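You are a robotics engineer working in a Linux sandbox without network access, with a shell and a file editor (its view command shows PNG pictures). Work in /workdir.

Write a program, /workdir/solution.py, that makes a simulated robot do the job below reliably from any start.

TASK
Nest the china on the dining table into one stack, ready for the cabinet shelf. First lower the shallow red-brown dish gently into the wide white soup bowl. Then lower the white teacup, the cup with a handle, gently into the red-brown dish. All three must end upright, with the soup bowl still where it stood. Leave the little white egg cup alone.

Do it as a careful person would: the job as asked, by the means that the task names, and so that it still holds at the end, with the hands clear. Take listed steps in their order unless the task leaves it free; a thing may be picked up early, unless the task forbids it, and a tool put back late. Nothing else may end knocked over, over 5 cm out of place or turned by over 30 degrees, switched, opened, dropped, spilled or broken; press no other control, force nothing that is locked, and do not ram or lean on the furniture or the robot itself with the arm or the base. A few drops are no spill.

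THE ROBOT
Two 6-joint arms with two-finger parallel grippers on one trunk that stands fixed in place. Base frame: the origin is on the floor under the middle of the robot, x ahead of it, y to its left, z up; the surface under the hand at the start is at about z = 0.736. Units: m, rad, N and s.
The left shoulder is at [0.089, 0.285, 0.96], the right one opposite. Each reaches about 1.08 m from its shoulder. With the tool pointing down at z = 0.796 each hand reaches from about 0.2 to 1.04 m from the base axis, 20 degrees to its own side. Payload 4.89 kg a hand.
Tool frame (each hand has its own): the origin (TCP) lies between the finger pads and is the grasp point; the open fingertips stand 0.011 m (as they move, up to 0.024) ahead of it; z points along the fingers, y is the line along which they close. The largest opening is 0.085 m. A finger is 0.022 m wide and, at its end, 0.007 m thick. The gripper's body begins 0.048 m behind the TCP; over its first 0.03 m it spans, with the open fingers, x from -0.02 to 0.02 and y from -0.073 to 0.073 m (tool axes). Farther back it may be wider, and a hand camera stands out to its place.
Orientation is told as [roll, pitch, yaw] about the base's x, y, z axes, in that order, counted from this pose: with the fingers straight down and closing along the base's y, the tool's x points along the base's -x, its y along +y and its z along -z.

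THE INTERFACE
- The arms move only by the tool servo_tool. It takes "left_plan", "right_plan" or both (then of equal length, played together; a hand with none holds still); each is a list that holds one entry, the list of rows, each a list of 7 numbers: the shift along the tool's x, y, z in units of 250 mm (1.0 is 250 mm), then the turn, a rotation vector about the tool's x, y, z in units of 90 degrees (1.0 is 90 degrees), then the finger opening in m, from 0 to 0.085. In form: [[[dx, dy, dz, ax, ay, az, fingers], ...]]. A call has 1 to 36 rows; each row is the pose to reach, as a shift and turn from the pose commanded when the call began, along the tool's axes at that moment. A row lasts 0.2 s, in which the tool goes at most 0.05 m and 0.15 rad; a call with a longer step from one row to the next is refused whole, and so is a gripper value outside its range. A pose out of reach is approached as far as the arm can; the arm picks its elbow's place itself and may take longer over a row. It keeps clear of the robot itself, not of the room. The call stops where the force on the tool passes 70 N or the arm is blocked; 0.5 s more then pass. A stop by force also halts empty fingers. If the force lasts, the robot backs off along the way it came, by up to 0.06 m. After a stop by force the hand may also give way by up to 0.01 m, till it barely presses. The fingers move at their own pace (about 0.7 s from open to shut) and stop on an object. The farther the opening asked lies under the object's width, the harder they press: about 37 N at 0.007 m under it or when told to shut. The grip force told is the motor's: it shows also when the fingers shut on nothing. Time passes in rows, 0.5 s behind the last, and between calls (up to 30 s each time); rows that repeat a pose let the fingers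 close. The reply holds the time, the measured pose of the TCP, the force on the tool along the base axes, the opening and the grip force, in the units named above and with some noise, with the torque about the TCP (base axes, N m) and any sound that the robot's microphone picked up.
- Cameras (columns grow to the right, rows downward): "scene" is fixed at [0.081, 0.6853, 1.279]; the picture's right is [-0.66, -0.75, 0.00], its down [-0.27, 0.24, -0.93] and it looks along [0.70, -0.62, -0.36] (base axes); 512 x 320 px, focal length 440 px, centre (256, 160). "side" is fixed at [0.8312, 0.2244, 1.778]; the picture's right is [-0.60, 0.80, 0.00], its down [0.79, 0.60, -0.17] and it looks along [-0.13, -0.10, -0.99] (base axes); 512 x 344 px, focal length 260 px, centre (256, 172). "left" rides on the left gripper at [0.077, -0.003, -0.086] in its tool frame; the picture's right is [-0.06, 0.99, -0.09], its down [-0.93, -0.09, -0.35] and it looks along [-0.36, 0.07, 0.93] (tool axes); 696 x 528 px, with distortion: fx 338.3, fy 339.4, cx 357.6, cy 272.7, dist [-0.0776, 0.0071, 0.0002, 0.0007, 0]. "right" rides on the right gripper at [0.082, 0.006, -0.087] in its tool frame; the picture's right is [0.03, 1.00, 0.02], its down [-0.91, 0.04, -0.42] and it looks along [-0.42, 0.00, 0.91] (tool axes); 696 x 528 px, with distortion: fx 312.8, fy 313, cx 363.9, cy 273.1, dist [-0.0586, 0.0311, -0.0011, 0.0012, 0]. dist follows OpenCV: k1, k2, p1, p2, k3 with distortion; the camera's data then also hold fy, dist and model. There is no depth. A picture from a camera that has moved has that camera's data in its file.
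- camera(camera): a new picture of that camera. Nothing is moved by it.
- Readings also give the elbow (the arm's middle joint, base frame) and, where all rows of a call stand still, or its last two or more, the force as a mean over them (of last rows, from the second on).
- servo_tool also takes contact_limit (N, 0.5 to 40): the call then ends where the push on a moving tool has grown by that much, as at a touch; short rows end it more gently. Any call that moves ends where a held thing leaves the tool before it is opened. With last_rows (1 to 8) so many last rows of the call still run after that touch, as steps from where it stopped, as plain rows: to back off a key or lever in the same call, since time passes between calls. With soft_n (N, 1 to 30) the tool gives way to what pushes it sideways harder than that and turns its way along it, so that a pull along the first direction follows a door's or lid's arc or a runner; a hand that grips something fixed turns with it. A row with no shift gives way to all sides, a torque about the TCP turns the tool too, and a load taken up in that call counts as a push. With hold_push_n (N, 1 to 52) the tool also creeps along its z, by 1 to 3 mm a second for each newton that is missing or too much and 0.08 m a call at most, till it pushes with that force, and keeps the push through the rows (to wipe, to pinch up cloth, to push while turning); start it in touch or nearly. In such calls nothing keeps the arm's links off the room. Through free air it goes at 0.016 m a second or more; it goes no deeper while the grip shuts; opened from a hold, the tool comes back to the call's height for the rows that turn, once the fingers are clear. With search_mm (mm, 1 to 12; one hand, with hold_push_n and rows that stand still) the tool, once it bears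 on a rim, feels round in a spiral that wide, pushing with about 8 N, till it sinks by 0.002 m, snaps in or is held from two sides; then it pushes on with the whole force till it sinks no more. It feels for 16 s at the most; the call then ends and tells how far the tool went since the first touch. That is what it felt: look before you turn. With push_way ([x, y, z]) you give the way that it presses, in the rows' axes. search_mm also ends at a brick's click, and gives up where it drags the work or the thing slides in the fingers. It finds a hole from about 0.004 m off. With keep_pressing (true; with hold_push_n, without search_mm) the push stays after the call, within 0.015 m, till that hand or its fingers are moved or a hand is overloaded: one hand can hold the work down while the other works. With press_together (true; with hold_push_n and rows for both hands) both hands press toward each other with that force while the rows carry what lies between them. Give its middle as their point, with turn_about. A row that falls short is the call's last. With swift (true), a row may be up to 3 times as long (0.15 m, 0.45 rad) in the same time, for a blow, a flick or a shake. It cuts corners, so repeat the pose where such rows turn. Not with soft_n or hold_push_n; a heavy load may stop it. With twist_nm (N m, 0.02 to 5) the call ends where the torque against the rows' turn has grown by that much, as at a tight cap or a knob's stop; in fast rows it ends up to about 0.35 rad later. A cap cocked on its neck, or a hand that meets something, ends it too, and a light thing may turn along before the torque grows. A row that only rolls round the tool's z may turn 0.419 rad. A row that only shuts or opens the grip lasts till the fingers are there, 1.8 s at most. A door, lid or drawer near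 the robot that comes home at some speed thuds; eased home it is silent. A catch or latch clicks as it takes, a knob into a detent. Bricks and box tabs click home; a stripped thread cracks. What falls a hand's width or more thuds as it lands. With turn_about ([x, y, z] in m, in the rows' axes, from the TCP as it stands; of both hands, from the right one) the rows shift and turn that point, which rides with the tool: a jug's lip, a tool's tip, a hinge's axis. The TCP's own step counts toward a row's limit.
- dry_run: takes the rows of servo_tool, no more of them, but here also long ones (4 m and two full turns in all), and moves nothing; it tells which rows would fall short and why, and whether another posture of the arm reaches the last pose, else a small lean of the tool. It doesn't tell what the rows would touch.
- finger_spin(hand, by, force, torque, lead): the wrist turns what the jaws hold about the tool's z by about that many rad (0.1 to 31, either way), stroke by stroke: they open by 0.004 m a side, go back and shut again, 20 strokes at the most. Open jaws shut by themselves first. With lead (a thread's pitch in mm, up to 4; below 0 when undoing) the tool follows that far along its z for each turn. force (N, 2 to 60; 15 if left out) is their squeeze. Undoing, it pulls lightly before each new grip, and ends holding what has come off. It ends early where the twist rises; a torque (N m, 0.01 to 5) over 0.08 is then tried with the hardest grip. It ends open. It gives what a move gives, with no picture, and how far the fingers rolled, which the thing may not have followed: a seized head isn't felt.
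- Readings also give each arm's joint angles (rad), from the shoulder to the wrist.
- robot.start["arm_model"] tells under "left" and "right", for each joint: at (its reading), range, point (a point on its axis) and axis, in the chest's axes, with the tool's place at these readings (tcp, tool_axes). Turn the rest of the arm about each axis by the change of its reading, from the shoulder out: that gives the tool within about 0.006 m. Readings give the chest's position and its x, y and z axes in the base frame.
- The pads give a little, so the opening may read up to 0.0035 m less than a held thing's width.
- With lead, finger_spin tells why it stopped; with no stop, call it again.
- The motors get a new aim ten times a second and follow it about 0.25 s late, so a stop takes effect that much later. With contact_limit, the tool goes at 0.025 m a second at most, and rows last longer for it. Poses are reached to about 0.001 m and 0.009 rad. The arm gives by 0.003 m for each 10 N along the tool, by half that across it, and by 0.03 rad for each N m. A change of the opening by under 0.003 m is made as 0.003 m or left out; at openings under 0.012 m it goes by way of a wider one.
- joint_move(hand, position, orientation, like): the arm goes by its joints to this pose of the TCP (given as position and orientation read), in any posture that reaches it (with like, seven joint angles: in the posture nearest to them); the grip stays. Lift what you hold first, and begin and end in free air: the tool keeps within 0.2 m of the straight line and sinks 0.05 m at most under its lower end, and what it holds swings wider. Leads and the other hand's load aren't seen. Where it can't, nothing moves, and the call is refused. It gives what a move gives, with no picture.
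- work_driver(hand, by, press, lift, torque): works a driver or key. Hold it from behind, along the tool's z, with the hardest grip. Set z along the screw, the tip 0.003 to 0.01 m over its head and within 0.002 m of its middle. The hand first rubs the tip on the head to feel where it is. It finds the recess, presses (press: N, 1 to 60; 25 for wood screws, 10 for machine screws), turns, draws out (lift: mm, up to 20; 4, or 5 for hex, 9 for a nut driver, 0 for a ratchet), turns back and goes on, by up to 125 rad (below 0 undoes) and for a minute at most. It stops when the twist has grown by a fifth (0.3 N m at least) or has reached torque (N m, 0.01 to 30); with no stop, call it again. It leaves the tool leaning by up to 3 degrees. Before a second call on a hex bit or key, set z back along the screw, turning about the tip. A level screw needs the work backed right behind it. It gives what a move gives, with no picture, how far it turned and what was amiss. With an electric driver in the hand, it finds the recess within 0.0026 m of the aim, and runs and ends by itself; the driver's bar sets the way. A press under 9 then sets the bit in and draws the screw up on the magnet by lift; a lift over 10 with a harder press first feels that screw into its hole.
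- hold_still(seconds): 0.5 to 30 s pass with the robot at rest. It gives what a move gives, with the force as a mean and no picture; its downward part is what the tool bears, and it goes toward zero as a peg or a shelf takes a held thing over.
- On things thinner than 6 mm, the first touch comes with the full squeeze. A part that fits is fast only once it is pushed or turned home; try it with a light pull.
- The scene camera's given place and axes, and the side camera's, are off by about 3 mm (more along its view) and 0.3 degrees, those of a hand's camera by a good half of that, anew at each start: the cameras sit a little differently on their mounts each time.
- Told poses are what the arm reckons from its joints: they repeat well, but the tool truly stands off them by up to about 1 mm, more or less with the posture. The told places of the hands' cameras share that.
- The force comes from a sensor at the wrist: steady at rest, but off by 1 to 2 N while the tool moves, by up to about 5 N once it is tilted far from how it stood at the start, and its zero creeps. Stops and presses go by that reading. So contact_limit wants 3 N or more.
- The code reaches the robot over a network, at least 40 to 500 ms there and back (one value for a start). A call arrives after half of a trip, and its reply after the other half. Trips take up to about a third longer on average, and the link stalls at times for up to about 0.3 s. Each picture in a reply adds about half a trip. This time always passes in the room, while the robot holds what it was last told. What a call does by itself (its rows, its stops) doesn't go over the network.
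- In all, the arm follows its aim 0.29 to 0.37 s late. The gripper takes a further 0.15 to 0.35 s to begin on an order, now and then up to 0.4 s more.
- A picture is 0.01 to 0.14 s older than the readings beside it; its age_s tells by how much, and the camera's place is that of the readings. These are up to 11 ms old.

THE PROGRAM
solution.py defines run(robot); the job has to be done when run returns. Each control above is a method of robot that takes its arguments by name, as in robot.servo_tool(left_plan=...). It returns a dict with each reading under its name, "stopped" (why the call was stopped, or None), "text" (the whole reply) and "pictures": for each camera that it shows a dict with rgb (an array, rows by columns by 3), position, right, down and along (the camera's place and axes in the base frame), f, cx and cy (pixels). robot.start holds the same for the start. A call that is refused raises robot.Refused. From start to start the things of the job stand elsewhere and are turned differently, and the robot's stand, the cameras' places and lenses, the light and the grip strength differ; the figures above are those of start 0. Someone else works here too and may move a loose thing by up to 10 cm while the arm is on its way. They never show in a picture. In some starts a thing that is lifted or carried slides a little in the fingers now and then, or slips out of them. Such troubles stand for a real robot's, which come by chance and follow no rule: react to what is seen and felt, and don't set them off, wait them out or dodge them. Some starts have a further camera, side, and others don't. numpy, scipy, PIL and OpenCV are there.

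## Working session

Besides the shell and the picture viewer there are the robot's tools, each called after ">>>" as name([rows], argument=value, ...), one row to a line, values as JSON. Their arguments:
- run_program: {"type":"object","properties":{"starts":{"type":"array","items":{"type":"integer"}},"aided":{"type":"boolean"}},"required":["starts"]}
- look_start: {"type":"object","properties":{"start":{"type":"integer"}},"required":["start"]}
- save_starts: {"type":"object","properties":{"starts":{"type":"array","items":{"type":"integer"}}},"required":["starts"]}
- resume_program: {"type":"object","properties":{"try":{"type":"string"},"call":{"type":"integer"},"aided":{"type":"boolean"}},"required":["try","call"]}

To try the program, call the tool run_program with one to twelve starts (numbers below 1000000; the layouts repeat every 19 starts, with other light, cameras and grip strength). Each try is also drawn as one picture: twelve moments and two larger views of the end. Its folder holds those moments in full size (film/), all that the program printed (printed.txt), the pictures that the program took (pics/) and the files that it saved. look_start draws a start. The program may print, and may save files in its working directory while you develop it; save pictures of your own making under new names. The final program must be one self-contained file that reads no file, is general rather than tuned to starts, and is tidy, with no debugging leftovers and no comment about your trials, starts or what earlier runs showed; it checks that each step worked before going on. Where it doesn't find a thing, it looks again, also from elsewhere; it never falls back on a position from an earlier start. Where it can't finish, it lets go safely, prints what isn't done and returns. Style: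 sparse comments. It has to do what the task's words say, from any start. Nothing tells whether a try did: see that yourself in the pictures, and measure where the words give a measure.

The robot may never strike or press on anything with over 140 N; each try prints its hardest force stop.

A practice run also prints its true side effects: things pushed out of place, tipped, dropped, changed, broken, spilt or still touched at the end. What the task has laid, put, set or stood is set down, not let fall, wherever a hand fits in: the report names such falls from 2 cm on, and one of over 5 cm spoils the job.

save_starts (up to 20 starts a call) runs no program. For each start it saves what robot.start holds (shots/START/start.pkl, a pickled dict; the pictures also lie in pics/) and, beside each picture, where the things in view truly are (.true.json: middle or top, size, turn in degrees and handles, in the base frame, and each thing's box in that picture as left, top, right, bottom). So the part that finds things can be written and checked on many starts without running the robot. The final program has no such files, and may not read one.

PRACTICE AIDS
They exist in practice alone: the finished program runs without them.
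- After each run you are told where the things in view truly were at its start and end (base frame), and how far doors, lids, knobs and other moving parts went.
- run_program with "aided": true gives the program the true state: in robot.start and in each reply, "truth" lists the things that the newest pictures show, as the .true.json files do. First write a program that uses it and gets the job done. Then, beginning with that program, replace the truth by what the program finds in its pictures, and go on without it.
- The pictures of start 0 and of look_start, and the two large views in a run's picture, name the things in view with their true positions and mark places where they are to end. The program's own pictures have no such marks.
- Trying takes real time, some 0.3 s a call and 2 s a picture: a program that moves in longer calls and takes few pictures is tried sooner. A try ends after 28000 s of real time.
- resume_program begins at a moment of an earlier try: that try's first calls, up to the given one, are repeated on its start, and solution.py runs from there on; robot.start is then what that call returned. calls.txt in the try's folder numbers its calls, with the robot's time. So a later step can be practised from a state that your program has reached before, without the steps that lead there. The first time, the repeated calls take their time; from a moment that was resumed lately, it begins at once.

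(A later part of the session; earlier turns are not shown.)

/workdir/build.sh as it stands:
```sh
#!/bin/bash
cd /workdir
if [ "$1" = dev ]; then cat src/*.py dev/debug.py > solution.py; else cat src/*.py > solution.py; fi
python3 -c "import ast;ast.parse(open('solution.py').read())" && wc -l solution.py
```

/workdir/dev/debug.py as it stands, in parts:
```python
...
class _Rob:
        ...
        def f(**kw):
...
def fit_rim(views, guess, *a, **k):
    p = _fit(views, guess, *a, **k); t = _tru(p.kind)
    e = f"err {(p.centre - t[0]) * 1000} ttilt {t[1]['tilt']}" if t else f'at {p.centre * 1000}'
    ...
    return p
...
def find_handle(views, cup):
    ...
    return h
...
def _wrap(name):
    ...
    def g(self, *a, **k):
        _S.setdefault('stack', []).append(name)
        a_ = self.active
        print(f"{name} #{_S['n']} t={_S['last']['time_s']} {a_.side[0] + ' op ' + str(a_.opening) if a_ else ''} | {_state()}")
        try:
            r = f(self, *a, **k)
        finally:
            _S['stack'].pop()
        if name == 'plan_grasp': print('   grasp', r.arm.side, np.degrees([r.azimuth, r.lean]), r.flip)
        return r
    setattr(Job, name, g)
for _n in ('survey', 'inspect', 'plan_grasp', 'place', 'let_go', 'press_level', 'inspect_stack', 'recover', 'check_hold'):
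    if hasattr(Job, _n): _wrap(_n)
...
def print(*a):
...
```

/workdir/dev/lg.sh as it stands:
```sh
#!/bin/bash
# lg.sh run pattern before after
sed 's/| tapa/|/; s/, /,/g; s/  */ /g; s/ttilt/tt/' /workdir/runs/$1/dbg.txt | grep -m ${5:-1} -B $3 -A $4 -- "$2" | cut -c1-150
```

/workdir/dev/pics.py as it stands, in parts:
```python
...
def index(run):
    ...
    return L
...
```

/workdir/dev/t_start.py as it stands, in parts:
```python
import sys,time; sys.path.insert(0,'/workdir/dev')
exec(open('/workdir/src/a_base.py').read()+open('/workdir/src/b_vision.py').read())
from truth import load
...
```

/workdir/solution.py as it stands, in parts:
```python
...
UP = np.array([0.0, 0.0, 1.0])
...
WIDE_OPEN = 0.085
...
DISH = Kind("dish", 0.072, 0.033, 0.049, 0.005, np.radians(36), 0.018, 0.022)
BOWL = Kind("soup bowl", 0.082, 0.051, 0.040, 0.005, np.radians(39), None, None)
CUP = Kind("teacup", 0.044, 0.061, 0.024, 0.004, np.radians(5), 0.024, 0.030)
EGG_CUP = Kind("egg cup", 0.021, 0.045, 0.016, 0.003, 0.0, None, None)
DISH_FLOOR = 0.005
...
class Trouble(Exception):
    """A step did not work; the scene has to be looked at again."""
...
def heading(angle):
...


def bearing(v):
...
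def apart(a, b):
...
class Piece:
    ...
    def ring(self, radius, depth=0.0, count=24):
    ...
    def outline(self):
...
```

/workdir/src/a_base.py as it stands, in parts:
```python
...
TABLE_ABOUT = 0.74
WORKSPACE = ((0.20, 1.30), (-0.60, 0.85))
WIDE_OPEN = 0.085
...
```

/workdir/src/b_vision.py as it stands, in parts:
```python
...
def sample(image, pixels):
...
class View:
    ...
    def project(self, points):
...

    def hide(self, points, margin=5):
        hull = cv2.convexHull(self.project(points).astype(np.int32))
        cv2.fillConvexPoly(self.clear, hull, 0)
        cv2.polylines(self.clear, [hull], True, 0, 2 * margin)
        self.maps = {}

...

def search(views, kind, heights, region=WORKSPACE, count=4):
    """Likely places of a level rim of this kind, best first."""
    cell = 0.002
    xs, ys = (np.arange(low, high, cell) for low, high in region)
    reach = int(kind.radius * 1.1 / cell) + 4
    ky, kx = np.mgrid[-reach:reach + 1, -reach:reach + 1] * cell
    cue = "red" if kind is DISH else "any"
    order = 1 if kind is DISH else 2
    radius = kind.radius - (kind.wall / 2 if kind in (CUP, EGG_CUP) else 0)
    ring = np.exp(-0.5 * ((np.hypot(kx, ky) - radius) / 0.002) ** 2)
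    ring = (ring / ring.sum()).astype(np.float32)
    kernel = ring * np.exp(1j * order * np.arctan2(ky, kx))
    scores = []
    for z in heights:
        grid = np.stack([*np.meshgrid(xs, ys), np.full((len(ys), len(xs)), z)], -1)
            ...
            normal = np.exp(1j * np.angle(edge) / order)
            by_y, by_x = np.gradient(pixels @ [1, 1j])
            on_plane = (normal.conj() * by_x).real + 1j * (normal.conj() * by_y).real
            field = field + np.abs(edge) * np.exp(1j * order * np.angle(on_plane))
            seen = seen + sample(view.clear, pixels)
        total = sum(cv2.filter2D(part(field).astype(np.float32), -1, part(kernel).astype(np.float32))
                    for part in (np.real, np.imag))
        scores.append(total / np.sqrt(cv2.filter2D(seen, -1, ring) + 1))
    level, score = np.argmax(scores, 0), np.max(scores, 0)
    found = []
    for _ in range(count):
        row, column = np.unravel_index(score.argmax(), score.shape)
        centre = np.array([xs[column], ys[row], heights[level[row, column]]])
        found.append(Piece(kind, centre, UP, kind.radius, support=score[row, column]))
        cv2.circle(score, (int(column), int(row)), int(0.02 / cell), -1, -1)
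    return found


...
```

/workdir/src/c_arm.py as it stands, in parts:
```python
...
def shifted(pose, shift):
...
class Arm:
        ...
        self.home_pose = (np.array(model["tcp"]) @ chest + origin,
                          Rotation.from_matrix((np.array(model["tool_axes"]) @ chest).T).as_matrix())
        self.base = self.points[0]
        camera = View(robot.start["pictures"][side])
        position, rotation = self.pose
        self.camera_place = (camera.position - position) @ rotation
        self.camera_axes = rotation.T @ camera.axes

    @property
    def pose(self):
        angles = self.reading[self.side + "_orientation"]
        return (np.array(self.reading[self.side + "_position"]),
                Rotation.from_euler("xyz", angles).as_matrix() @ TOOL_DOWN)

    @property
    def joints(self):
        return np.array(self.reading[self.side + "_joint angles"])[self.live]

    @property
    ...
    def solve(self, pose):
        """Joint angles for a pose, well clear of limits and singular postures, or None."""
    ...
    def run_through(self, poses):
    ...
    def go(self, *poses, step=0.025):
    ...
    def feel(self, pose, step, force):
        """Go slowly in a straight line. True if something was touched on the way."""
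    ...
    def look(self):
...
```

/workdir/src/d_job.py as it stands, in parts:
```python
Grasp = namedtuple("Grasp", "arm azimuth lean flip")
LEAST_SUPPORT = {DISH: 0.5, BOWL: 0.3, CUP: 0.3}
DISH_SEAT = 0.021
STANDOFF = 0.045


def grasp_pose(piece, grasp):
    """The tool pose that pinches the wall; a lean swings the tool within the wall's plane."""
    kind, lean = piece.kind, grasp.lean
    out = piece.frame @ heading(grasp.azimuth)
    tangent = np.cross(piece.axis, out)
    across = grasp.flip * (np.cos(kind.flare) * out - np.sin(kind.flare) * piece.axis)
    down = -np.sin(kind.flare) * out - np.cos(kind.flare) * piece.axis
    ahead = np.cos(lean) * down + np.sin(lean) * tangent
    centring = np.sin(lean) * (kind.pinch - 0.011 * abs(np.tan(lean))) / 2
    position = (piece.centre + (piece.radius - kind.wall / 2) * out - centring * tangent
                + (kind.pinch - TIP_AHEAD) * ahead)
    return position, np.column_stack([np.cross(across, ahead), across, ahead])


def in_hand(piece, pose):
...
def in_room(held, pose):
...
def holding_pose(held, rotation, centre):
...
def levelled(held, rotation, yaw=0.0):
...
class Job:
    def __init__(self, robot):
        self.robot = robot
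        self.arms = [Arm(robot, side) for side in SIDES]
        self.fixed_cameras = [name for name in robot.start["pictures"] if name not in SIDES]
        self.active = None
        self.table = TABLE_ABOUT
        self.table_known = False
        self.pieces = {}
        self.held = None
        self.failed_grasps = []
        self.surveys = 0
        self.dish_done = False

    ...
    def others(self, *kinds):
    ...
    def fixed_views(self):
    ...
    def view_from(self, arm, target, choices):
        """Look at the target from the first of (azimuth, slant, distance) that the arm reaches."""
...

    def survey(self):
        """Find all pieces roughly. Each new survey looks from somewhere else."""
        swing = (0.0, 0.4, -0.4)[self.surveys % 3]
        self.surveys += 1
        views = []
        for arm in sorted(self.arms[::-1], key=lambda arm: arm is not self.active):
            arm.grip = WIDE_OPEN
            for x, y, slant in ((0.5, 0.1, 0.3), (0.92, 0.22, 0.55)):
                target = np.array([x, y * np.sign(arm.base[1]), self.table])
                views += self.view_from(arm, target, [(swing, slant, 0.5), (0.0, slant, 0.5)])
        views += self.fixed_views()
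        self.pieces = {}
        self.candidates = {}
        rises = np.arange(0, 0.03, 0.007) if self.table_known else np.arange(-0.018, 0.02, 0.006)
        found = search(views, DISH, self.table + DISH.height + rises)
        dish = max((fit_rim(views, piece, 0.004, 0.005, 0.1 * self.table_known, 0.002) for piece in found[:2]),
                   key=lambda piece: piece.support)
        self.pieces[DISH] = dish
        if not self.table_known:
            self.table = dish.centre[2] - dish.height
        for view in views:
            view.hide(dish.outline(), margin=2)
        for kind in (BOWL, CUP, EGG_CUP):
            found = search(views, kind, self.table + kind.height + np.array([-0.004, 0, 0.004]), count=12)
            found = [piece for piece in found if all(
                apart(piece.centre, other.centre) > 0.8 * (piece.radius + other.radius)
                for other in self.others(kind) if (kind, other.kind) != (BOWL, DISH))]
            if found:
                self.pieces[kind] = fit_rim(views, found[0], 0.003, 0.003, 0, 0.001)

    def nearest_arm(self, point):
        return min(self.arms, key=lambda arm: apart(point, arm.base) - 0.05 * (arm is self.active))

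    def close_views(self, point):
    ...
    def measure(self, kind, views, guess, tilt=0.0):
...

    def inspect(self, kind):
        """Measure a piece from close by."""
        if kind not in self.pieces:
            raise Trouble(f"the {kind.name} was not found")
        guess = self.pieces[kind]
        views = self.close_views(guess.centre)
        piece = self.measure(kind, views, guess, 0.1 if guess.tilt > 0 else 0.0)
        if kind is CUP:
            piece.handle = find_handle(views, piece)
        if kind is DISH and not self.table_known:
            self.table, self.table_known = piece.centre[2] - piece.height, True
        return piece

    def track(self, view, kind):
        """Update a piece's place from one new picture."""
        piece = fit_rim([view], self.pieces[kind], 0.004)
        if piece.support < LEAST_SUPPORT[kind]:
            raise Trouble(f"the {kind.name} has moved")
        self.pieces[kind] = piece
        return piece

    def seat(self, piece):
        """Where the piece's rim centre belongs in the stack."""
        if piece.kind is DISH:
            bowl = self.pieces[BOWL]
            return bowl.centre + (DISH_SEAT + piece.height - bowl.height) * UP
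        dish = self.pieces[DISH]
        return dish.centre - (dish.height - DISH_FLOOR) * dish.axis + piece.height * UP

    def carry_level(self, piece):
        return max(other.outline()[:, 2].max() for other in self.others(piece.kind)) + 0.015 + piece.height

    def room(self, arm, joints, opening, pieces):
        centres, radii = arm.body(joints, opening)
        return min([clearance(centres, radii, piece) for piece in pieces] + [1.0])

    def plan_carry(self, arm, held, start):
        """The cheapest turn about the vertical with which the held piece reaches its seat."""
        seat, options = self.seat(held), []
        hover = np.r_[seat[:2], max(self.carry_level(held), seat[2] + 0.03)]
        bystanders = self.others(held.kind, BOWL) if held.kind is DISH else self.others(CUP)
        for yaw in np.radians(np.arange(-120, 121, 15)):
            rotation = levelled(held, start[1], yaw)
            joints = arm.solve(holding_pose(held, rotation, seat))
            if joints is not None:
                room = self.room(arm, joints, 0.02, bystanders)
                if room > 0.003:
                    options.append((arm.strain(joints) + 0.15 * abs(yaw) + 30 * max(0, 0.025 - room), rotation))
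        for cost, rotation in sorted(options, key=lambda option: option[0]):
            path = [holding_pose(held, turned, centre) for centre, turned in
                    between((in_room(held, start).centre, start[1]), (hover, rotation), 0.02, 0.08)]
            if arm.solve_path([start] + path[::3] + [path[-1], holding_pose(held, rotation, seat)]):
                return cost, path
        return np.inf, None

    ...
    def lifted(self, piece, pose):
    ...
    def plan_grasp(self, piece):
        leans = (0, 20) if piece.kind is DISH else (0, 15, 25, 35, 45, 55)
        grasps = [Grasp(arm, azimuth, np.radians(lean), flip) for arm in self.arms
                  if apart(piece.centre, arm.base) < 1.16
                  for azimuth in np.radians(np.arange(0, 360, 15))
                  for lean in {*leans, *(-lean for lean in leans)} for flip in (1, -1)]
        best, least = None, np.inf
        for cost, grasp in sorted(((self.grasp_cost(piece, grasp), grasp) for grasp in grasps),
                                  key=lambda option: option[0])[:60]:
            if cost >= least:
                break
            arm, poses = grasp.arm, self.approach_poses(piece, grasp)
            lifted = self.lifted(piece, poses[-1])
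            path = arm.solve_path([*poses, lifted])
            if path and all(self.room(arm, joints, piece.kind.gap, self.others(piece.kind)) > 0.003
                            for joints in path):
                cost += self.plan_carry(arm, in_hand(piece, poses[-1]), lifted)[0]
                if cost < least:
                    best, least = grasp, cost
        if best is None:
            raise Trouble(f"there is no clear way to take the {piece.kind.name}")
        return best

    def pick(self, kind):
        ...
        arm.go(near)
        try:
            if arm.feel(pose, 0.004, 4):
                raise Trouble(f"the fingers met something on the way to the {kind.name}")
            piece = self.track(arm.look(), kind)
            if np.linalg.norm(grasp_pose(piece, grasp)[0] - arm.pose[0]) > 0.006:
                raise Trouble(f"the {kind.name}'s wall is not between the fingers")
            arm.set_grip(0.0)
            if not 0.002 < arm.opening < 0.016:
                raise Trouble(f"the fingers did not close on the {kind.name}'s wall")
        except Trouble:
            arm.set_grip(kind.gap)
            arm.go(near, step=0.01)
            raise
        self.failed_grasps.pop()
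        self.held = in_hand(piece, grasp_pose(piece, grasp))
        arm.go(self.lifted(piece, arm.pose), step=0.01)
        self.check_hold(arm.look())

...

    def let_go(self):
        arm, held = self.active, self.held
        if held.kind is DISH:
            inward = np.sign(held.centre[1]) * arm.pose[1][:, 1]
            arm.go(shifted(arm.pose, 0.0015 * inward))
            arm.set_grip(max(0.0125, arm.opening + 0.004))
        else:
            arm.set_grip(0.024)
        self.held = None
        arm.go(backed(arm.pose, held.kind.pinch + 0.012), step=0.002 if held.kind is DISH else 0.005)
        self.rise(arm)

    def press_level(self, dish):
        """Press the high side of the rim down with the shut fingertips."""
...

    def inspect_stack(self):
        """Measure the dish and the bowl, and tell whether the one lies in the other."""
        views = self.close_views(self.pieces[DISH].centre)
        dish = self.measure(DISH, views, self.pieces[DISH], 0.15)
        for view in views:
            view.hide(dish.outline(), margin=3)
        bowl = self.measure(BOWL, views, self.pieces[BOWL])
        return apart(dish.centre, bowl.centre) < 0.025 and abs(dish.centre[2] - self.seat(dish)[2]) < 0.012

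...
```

```bash
cd /workdir && cp -r src /workdir/dev/src_v1 && python3 - <<'EOF'
s=open('src/d_job.py').read()

def sub(start,end,new):
    global s
    i=s.index(start); j=s.index(end,i) if end else len(s)
    s=s[:i]+new+s[j:]

sub('Grasp = namedtuple','\n\ndef grasp_pose','''Grasp = namedtuple("Grasp", "arm azimuth lean flip")
UNDER = {DISH: BOWL, CUP: DISH}
LEAST_SUPPORT = {DISH: 0.4, BOWL: 0.3, CUP: 0.3, EGG_CUP: 0.2}
DISH_SEAT = 0.021
STANDOFF = 0.045
EMPTY_GRIP = 0.001
ATTEMPTS = 8
''')

sub('        self.failed_grasps = []','\n    @property\n    def safe_level','''        self.taken_from = {}
        self.failed_grasps = []
        self.surveys = 0
''')

sub('    def survey(self):','    def nearest_arm','''    def overview(self):
        """Pictures of the whole table, each time from somewhere else."""
        swing = (0.0, 0.4, -0.4)[self.surveys % 3]
        self.surveys += 1
        views = []
        for arm in sorted(self.arms[::-1], key=lambda arm: arm is not self.active):
            arm.grip = WIDE_OPEN
            for x, y, slant in ((0.5, 0.1, 0.3), (0.92, 0.22, 0.55)):
                target = np.array([x, y * np.sign(arm.base[1]), self.table])
                views += self.view_from(arm, target, [(swing, slant, 0.5), (0.0, slant, 0.5)])
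        return views + self.fixed_views()

    def note(self, views, guesses, tilt=0.0):
        """Keep the best fitting of some guesses, if it fits well enough."""
        fits = [fit_rim(views, guess, 0.004, 0.004, tilt, 0.0015) for guess in guesses]
        best = max(fits, key=lambda piece: piece.support, default=None)
        if best and best.support > 0.8 * LEAST_SUPPORT[best.kind]:
            self.pieces[best.kind] = best

    def survey(self):
        """Find all pieces roughly, on the table or in the stack."""
        views = self.overview()
        self.pieces = {}
        rises = np.arange(0, 0.03, 0.007) if self.table_known else np.arange(-0.018, 0.02, 0.006)
        self.note(views, search(views, DISH, self.table + DISH.height + rises, count=2), 0.1 * self.table_known)
        dish = self.piece(DISH)
        if self.table_known:
            self.note(views, search(views, CUP, [dish.centre[2] - dish.height + DISH_FLOOR + CUP.height],
                                    around(dish.centre, 0.025), count=1), 0.05)
        else:
            self.table = dish.centre[2] - dish.height
        for view in views:
            for piece in self.others():
                view.hide(piece.outline(), margin=2)
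        for kind in (BOWL, CUP, EGG_CUP):
            if kind not in self.pieces:
                found = search(views, kind, self.table + kind.height + np.array([-0.004, 0, 0.004]), count=12)
                self.note(views, [piece for piece in found if all(
                    apart(piece.centre, other.centre) > 0.8 * (piece.radius + other.radius)
                    for other in self.others() if kind is not BOWL)][:2])

    def piece(self, kind):
        if kind not in self.pieces:
            raise Trouble(f"the {kind.name} was not found")
        return self.pieces[kind]

''')

sub('    def inspect(self, kind):','    def seat(self','''    def inspect(self, kind):
        """Measure a piece from close by."""
        guess = self.piece(kind)
        views = self.close_views(guess.centre)
        piece = self.measure(kind, views, guess, 0.1 if guess.tilt > 0 else 0.0)
        if kind is CUP:
            piece.handle = find_handle(views, piece)
        if kind is DISH and not self.table_known:
            self.table, self.table_known = piece.centre[2] - piece.height, True

    def inspect_stack(self):
        """Measure the soup bowl and what lies in it, from the top down."""
        centre = self.piece(BOWL).centre
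        views = self.close_views(centre)
        for kind in (CUP, DISH, BOWL):
            if kind in self.pieces and apart(self.pieces[kind].centre, centre) < 0.06:
                piece = self.measure(kind, views, self.pieces[kind], 0.0 if kind is BOWL else 0.12)
                for view in views:
                    view.hide(piece.outline(), margin=3)

    def track(self, view, kind):
        """Update a piece's place from one new picture."""
        known = self.pieces[kind]
        piece = fit_rim([view], known, 0.004, size=0.001)
        if piece.support < LEAST_SUPPORT[kind]:
            raise Trouble(f"the {kind.name} has moved")
        self.pieces[kind] = replace(piece, radius=known.radius)
        return self.pieces[kind]

''')

sub('    def carry_level','    def room(','''    def nested(self, kind):
        if kind not in self.pieces or UNDER[kind] not in self.pieces:
            return False
        piece = self.pieces[kind]
        seat = self.seat(piece)
        return (apart(piece.centre, seat) < 0.02 and abs(piece.centre[2] - seat[2]) < 0.01
                and piece.tilt < np.radians(18 if kind is DISH else 10))

    def carry_level(self, piece):
        return max(other.outline()[:, 2].max() for other in self.others(piece.kind)) + 0.018 + piece.height

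''')

sub('    def plan_carry','        bystanders','''    def plan_carry(self, arm, held, start, seat):
        """The cheapest turn about the vertical with which the held piece reaches a seat."""
        hover, options = np.r_[seat[:2], self.carry_level(held)], []
''')
s=s.replace("cost += self.plan_carry(arm, in_hand(piece, poses[-1]), lifted)[0]","cost += self.plan_carry(arm, in_hand(piece, poses[-1]), lifted, self.seat(piece))[0]")
s=s.replace("if not 0.002 < arm.opening < 0.016:","if not EMPTY_GRIP < arm.opening < 0.016:")

sub('        self.failed_grasps.pop()','    def let_go','''        self.taken_from.setdefault(kind, piece.centre)
        self.held = in_hand(piece, grasp_pose(piece, grasp))
        arm.go(self.lifted(piece, arm.pose), step=0.01)

    def check_hold(self):
        """Measure how the piece now sits in the fingers. Returns the view past it."""
        arm, kind = self.active, self.held.kind
        view = arm.look()
        if arm.opening < EMPTY_GRIP:
            raise Trouble(f"the {kind.name} slipped out of the fingers")
        for slide, tilt in ((0.003, 0.08), (0.006, 0.25)):
            piece = fit_rim([view], in_room(self.held, arm.pose), slide, slide, tilt, 0.0005, arm.pose[0])
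            if piece.support > 1.2 * LEAST_SUPPORT[kind]:
                self.held = in_hand(replace(piece, radius=self.held.radius), arm.pose)
                break
        view.hide(in_room(self.held, arm.pose).outline())
        return view

    def carry(self, seat):
        """Bring the held piece over a seat, with a check of the hold before it crosses any rim there."""
        arm = self.active
        for distance in (0.15, 0.0):
            self.check_hold()
            sag = self.carry_level(self.held) - in_room(self.held, arm.pose).centre[2]
            if sag > 0.005:
                arm.go(shifted(arm.pose, sag * UP), step=0.01)
            path = self.plan_carry(arm, self.held, arm.pose, seat)[1]
            if path is None:
                raise Trouble(f"the arm cannot carry the {self.held.kind.name} to its place")
            arm.run_through([pose for pose in path if apart(in_room(self.held, pose).centre, seat) >= distance])

    def sight_seat(self):
        """Check on the lower piece, with a step aside if the hand hides too much of it."""
        arm, under = self.active, self.pieces[UNDER[self.held.kind]]
        view, rim = self.check_hold(), under.ring(under.radius, count=72)
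        steps = [np.zeros(3)] + [distance * heading(angle) for distance in (0.03, 0.06, 0.09)
                                 for angle in np.radians(np.arange(0, 360, 30))]
        step = max((step for step in steps if arm.solve(shifted(arm.pose, step)) is not None),
                   key=lambda step: min(view.shows(rim - step), 0.33) - np.linalg.norm(step), default=steps[0])
        if step.any():
            arm.go(shifted(arm.pose, step), step=0.015)
            view = self.check_hold()
        self.track(view, under.kind)

    def aim(self):
        """The tool pose at which the held piece, made level, should touch its seat."""
        rotation, seat = levelled(self.held, self.active.pose[1]), self.seat(self.held)
        if self.held.kind is DISH:
            # Off centre and higher, which leaves room for the outer finger.
            seat = seat + 0.007 * heading(bearing(rotation @ self.held.centre)) + 0.009 * UP
        return holding_pose(self.held, rotation, seat)

    def descend(self, aim, height):
        """Line up over the aim and come down to a height above it, unless something is touched."""
        arm = self.active
        arm.go((np.r_[aim[0][:2], max(arm.pose[0][2], aim[0][2] + height)], aim[1]), step=0.012)
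        if arm.feel(shifted(aim, height * UP), 0.004, 5):
            raise Trouble(f"the {self.held.kind.name} met something on its way down")

    def touch_down(self, aim):
        arm, name = self.active, self.held.kind.name
        touched = arm.feel(shifted(aim, -0.01 * UP), 0.0008, 3)
        if arm.opening < EMPTY_GRIP:
            raise Trouble(f"the {name} slipped out of the fingers")
        if not touched:
            raise Trouble(f"the {name} did not come to rest")
        self.pieces[self.held.kind] = in_room(self.held, arm.pose)
        self.let_go()

    def place(self):
        under = UNDER[self.held.kind]
        self.carry(self.seat(self.held))
        self.sight_seat()
        self.descend(self.aim(), 0.025)
        view, lower = self.check_hold(), self.pieces[under]
        if view.shows(lower.ring(lower.radius, count=72)) > 0.25:
            self.track(view, under)
        self.descend(self.aim(), 0.012)
        self.touch_down(self.aim())
        self.failed_grasps.pop()

    def put_back(self):
        """Stand the held piece on the table again where it was taken from."""
        seat = np.r_[self.taken_from[self.held.kind][:2], self.table + self.held.height]
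        self.carry(seat)
        self.check_hold()
        aim = holding_pose(self.held, levelled(self.held, self.active.pose[1]), seat)
        self.descend(aim, 0.012)
        self.touch_down(aim)

''')

sub('    def inspect_stack(self):\n        """Measure the dish and the bowl',None,'''    def level_dish(self):
        for _ in range(3):
            dish = self.pieces[DISH]
            if dish.tilt < np.radians(3):
                break
            self.press_level(dish)
            self.pieces[DISH] = replace(dish, axis=UP)
            self.confirm(DISH)

    def confirm(self, *kinds):
        self.inspect_stack()
        for kind in kinds:
            if not self.nested(kind):
                raise Trouble(f"the {kind.name} does not stand in the {UNDER[kind].name}")

    def work(self):
        """Do whatever part of the job is still to be done."""
        self.survey()
        self.inspect_stack()
        if not self.nested(DISH):
            self.inspect(DISH)
            self.pick(DISH)
            self.place()
            self.confirm(DISH)
        if not self.nested(CUP):
            self.level_dish()
            self.inspect(CUP)
            self.pick(CUP)
            self.place()
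            self.confirm(DISH, CUP)

    def set_down_here(self):
        arm = self.active
        drop = in_room(self.held, arm.pose).outline()[:, 2].min() - self.table + 0.01
        arm.feel(shifted(arm.pose, -drop * UP), 0.002, 3)
        self.let_go()

    def recover(self):
        """Set down whatever is still held, and lift the hand clear."""
        for set_down in (self.put_back, self.set_down_here):
            if self.held is not None and self.active.opening >= EMPTY_GRIP:
                attempt(set_down)
        self.held = None
        attempt(self.rise, self.active)


def attempt(step, *arguments):
    try:
        step(*arguments)
    except Trouble as trouble:
        print(f"Trouble: {trouble}.")
        return False
    return True


def run(robot):
    job = Job(robot)
    for _ in range(ATTEMPTS):
        if attempt(job.work):
            print("Done: the dish stands in the soup bowl and the teacup in the dish.")
            break
        job.recover()
    else:
        for kind in (CUP,) if job.nested(DISH) else (DISH, CUP):
            print(f"Not done: the {kind.name} is not known to stand in the {UNDER[kind].name}.")
    attempt(job.park, job.active)
''')
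open('src/d_job.py','w').write(s)

v=open('src/b_vision.py').read()
v=v.replace('''    def hide(self, points''','''    def shows(self, points):
        return sample(self.clear, self.project(points)).mean()

    def hide(self, points''')
v=v.replace('''def search(views, kind''','''def around(point, distance):
    return [(value - distance, value + distance) for value in point[:2]]


def search(views, kind''')
v=v.replace('''    xs, ys = (np.arange(low, high, cell) for low, high in region)
    reach = int(kind.radius * 1.1 / cell) + 4
''','''    reach = int(kind.radius * 1.1 / cell) + 4
    xs, ys = (np.arange(low - reach * cell, high + reach * cell, cell) for low, high in region)
''')
v=v.replace('''    level, score = np.argmax(scores, 0), np.max(scores, 0)
''','''    level = np.argmax(scores, 0)
    score = np.pad(np.max(scores, 0)[reach:-reach, reach:-reach], reach, constant_values=-1)
''')
open('src/b_vision.py','w').write(v)
c=open('src/c_arm.py').read()
open('src/c_arm.py','w').write(c)

d=open('dev/debug.py').read()
d=d.replace("('survey', 'inspect', 'plan_grasp', 'place', 'let_go', 'press_level', 'inspect_stack', 'recover', 'check_hold')","('survey', 'inspect', 'plan_grasp', 'place', 'let_go', 'press_level', 'inspect_stack', 'recover', 'check_hold', 'sight_seat', 'put_back', 'set_down_here')")
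d=d.replace("""        try:
            r = f(self, *a, **k)""","""        if name == 'let_go' and UNDER[self.held.kind] in self.pieces: print('   contact', (a_.pose[0] - self.aim()[0]) * 1000)
        try:
            r = f(self, *a, **k)""")
open('dev/debug.py','w').write(d)
EOF
./build.sh dev; python3 -m pyflakes solution.py | head
```

```text
1132 solution.py
python3.13: No module named pyflakes
```

```bash
cd /workdir && python3 - <<'EOF'
s=open('src/d_job.py').read()
def rep(a,b):
    global s
    assert s.count(a)==1,(a,s.count(a))
    s=s.replace(a,b)
rep('''    def survey(self):
        """Find all pieces roughly, on the table or in the stack."""
        views = self.overview()
        self.pieces = {}
''','''    def survey(self):
        for _ in range(2):
            attempt(self.find_pieces, self.overview())
            if len(self.pieces) == 4:
                break

    def find_pieces(self, views):
        """Find the pieces roughly, on the table or in the stack."""
        self.pieces = {}
''')
rep('''        return max(other.outline()[:, 2].max() for other in self.others(piece.kind)) + 0.018 + piece.height
''','''        """The height of the rim's centre at which the piece clears all others."""
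        tallest = max(other.outline()[:, 2].max() for other in self.others(piece.kind))
        return tallest + 0.018 + piece.centre[2] - piece.outline()[:, 2].min()
''')
rep("np.r_[seat[:2], self.carry_level(held)], []","np.r_[seat[:2], self.carry_level(replace(held, axis=UP))], []")
rep('''            sag = self.carry_level(self.held) - in_room(self.held, arm.pose).centre[2]
''','''            piece = in_room(self.held, arm.pose)
            sag = self.carry_level(piece) - piece.centre[2]
''')
rep("0.0 if kind is BOWL else 0.12","0.0 if kind is BOWL else 0.15")
open('src/d_job.py','w').write(s)
a=open('src/a_base.py').read()
a=a.replace("WORKSPACE = ((0.20, 1.30), (-0.60, 0.85))","WORKSPACE = ((0.25, 1.25), (-0.60, 0.75))")
open('src/a_base.py','w').write(a)
EOF
./build.sh dev
```

```text
1140 solution.py
```

>>> run_program(starts=[2,10,11,12,13,14,15,16,17,18], aided=true)

```text
start 2: the program ran to its end; ended at 278 s after 140 calls; force stops 0; side effects: none; picture: runs/008_start2/film.png
truly, at the start (base frame, m): tapas dish middle [0.47, -0.083, 0.754], turned 127.0 degrees; soup bowl top [0.809, 0.079, 0.742], turned 51.0 degrees; teacup middle [1.096, 0.319, 0.768], turned 112.0 degrees; terracotta dish top [0.47, -0.083, 0.742], turned 127.0 degrees; soup bowl middle [0.809, 0.079, 0.763], turned 51.0 degrees
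truly, at the end (base frame, m): tapas dish middle [0.808, 0.078, 0.775], turned 134.0 degrees; soup bowl top [0.809, 0.078, 0.742], turned 50.0 degrees; teacup middle [0.809, 0.089, 0.794], turned 77.0 degrees; terracotta dish top [0.808, 0.078, 0.763], turned 134.0 degrees
Trouble: the teacup has moved.
Done: the dish stands in the soup bowl and the teacup in the dish.
END 278.1 tapa [0.808, 0.078, 0.775] t1 teac [0.809, 0.089, 0.794] t1 soup [0.809, 0.078, 0.763] t0

start 10: the program ran to its end; ended at 283 s after 152 calls; force stops 0; side effects: none; picture: runs/008_start10/film.png
truly, at the start (base frame, m): tapas dish middle [0.48, -0.155, 0.759], turned 18.0 degrees; soup bowl top [0.842, 0.06, 0.747], turned 24.0 degrees; teacup middle [1.029, -0.013, 0.773], turned -62.0 degrees; terracotta dish top [0.48, -0.155, 0.747], turned 18.0 degrees; soup bowl middle [0.842, 0.06, 0.768], turned 24.0 degrees
truly, at the end (base frame, m): tapas dish middle [0.843, 0.058, 0.781], turned 23.0 degrees; soup bowl top [0.843, 0.058, 0.747], turned 23.0 degrees; teacup middle [0.853, 0.052, 0.8], turned -42.0 degrees; terracotta dish top [0.843, 0.058, 0.769], turned 23.0 degrees
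Trouble: the right arm was stopped: stopped in row 8 (right hand): the held thing left the tool; the commanded pose is now the measured one.
Done: the dish stands in the soup bowl and the teacup in the dish.
END 283.1 tapa [0.843, 0.058, 0.781] t1 teac [0.853, 0.052, 0.8] t1 soup [0.843, 0.058, 0.768] t0

start 11: the program ran to its end; ended at 258 s after 134 calls; force stops 0; side effects: none; picture: runs/008_start11/film.png
truly, at the start (base frame, m): tapas dish middle [0.426, -0.139, 0.764], turned 122.0 degrees; soup bowl top [0.776, 0.1, 0.752], turned 26.0 degrees; teacup middle [0.981, 0.38, 0.778], turned -170.0 degrees; terracotta dish top [0.426, -0.139, 0.752], turned 122.0 degrees; soup bowl middle [0.776, 0.1, 0.773], turned 26.0 degrees
truly, at the end (base frame, m): tapas dish middle [0.777, 0.098, 0.786], turned 113.0 degrees; soup bowl top [0.776, 0.097, 0.752], turned 27.0 degrees; teacup middle [0.759, 0.1, 0.807], turned -169.0 degrees; terracotta dish top [0.777, 0.098, 0.774], turned 113.0 degrees
Trouble: the dish has moved.
Done: the dish stands in the soup bowl and the teacup in the dish.
END 257.6 tapa [0.777, 0.098, 0.786] t2 teac [0.759, 0.1, 0.807] t3 soup [0.776, 0.097, 0.773] t0

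start 12: the program ran to its end; ended at 183 s after 104 calls; force stops 0; side effects: none; picture: runs/008_start12/film.png
truly, at the start (base frame, m): tapas dish middle [0.669, -0.094, 0.755], turned 32.0 degrees; soup bowl top [0.82, 0.067, 0.743], turned 41.0 degrees; teacup middle [1.006, 0.015, 0.769], turned -127.0 degrees; terracotta dish top [0.669, -0.094, 0.743], turned 32.0 degrees; soup bowl middle [0.82, 0.067, 0.764], turned 41.0 degrees
truly, at the end (base frame, m): tapas dish middle [0.823, 0.064, 0.776], turned 39.0 degrees; soup bowl top [0.823, 0.063, 0.743], turned 38.0 degrees; teacup middle [0.816, 0.058, 0.795], turned -123.0 degrees; terracotta dish top [0.823, 0.064, 0.764], turned 39.0 degrees
Done: the dish stands in the soup bowl and the teacup in the dish.
END 182.7 tapa [0.823, 0.064, 0.776] t2 teac [0.816, 0.058, 0.795] t2 soup [0.823, 0.063, 0.764] t0

start 13: the program ran to its end; ended at 221 s after 130 calls; force stops 0; side effects: none; picture: runs/008_start13/film.png
truly, at the start (base frame, m): tapas dish middle [0.633, 0.049, 0.755], turned 59.0 degrees; soup bowl top [0.759, 0.229, 0.743], turned 42.0 degrees; teacup middle [0.983, 0.534, 0.769], turned 113.0 degrees; terracotta dish top [0.633, 0.049, 0.743], turned 59.0 degrees; soup bowl middle [0.759, 0.229, 0.764], turned 42.0 degrees
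truly, at the end (base frame, m): tapas dish middle [0.762, 0.233, 0.776], turned 40.0 degrees; soup bowl top [0.761, 0.233, 0.743], turned 43.0 degrees; teacup middle [0.758, 0.243, 0.795], turned 107.0 degrees; terracotta dish top [0.762, 0.233, 0.764], turned 40.0 degrees
Trouble: the dish has moved.
Done: the dish stands in the soup bowl and the teacup in the dish.
END 221.4 tapa [0.762, 0.233, 0.776] t2 teac [0.758, 0.243, 0.795] t2 soup [0.761, 0.233, 0.764] t0

start 14: the program ran to its end; ended at 286 s after 134 calls; force stops 0; side effects: none; picture: runs/008_start14/film.png
truly, at the start (base frame, m): tapas dish middle [0.446, -0.093, 0.759], turned 50.0 degrees; soup bowl top [0.803, 0.099, 0.746], turned 51.0 degrees; teacup middle [1.015, 0.154, 0.773], turned 26.0 degrees; terracotta dish top [0.446, -0.093, 0.746], turned 50.0 degrees; soup bowl middle [0.803, 0.099, 0.767], turned 51.0 degrees
truly, at the end (base frame, m): tapas dish middle [0.803, 0.099, 0.78], turned 49.0 degrees; soup bowl top [0.804, 0.1, 0.746], turned 51.0 degrees; teacup middle [0.813, 0.104, 0.798], turned 23.0 degrees; terracotta dish top [0.802, 0.099, 0.768], turned 49.0 degrees
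Trouble: the dish has moved.
Done: the dish stands in the soup bowl and the teacup in the dish.
END 285.6 tapa [0.803, 0.099, 0.78] t3 teac [0.813, 0.104, 0.798] t3 soup [0.804, 0.1, 0.767] t0

start 15: the program ran to its end; ended at 232 s after 122 calls; force stops 0; side effects: none; picture: runs/008_start15/film.png
truly, at the start (base frame, m): tapas dish middle [0.672, -0.009, 0.758], turned 33.0 degrees; soup bowl top [0.82, 0.182, 0.746], turned 61.0 degrees; teacup middle [1.013, 0.134, 0.772], turned 143.0 degrees; terracotta dish top [0.672, -0.009, 0.746], turned 33.0 degrees; soup bowl middle [0.82, 0.182, 0.767], turned 61.0 degrees
truly, at the end (base frame, m): tapas dish middle [0.819, 0.179, 0.779], turned 54.0 degrees; soup bowl top [0.819, 0.18, 0.746], turned 61.0 degrees; teacup middle [0.808, 0.186, 0.798], turned 147.0 degrees; terracotta dish top [0.819, 0.179, 0.767], turned 54.0 degrees
Trouble: the dish does not stand in the soup bowl.
Done: the dish stands in the soup bowl and the teacup in the dish.
END 231.9 tapa [0.819, 0.179, 0.779] t1 teac [0.808, 0.186, 0.798] t1 soup [0.819, 0.18, 0.767] t0

start 16: the program ran to its end; ended at 264 s after 131 calls; force stops 0; side effects: none; picture: runs/008_start16/film.png
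truly, at the start (base frame, m): tapas dish middle [0.468, -0.019, 0.763], turned 161.0 degrees; soup bowl top [0.776, 0.232, 0.751], turned 58.0 degrees; teacup middle [0.875, 0.554, 0.777], turned 47.0 degrees; terracotta dish top [0.468, -0.019, 0.751], turned 161.0 degrees; soup bowl middle [0.776, 0.232, 0.772], turned 58.0 degrees
truly, at the end (base frame, m): tapas dish middle [0.777, 0.237, 0.784], turned 155.0 degrees; soup bowl top [0.777, 0.238, 0.751], turned 58.0 degrees; teacup middle [0.785, 0.244, 0.803], turned 37.0 degrees; terracotta dish top [0.778, 0.236, 0.772], turned 155.0 degrees
Trouble: the dish has moved.
Done: the dish stands in the soup bowl and the teacup in the dish.
END 264.2 tapa [0.777, 0.237, 0.784] t3 teac [0.785, 0.244, 0.803] t3 soup [0.777, 0.238, 0.772] t0

start 17: the program ran to its end; ended at 294 s after 140 calls; force stops 0; side effects: none; picture: runs/008_start17/film.png
truly, at the start (base frame, m): tapas dish middle [0.473, -0.105, 0.749], turned 7.0 degrees; soup bowl top [0.82, 0.118, 0.737], turned 55.0 degrees; teacup middle [1.034, 0.165, 0.763], turned 57.0 degrees; terracotta dish top [0.473, -0.105, 0.737], turned 7.0 degrees; soup bowl middle [0.82, 0.118, 0.758], turned 55.0 degrees
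truly, at the end (base frame, m): tapas dish middle [0.821, 0.119, 0.77], turned 17.0 degrees; soup bowl top [0.821, 0.12, 0.737], turned 57.0 degrees; teacup middle [0.831, 0.126, 0.789], turned 27.0 degrees; terracotta dish top [0.821, 0.118, 0.758], turned 17.0 degrees
Trouble: the teacup has moved.
Done: the dish stands in the soup bowl and the teacup in the dish.
END 293.9 tapa [0.821, 0.119, 0.77] t2 teac [0.831, 0.126, 0.789] t2 soup [0.821, 0.12, 0.758] t0

start 18: the program ran to its end; ended at 389 s after 184 calls; force stops 0; side effects: none; picture: runs/008_start18/film.png
truly, at the start (base frame, m): tapas dish middle [0.456, -0.155, 0.753], turned -97.0 degrees; soup bowl top [0.824, 0.029, 0.741], turned 54.0 degrees; teacup middle [1.023, 0.086, 0.767], turned 44.0 degrees; terracotta dish top [0.456, -0.155, 0.741], turned -97.0 degrees; soup bowl middle [0.824, 0.029, 0.762], turned 54.0 degrees
truly, at the end (base frame, m): tapas dish middle [0.82, 0.027, 0.774], turned -84.0 degrees; soup bowl top [0.82, 0.027, 0.741], turned 51.0 degrees; teacup middle [0.828, 0.031, 0.794], turned 42.0 degrees; terracotta dish top [0.821, 0.027, 0.762], turned -84.0 degrees
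Trouble: the dish has moved.
Trouble: there is no clear way to take the dish.
Trouble: there is no clear way to take the dish.
Done: the dish stands in the soup bowl and the teacup in the dish.
END 388.5 tapa [0.82, 0.027, 0.774] t2 teac [0.828, 0.031, 0.794] t2 soup [0.82, 0.027, 0.762] t0
```

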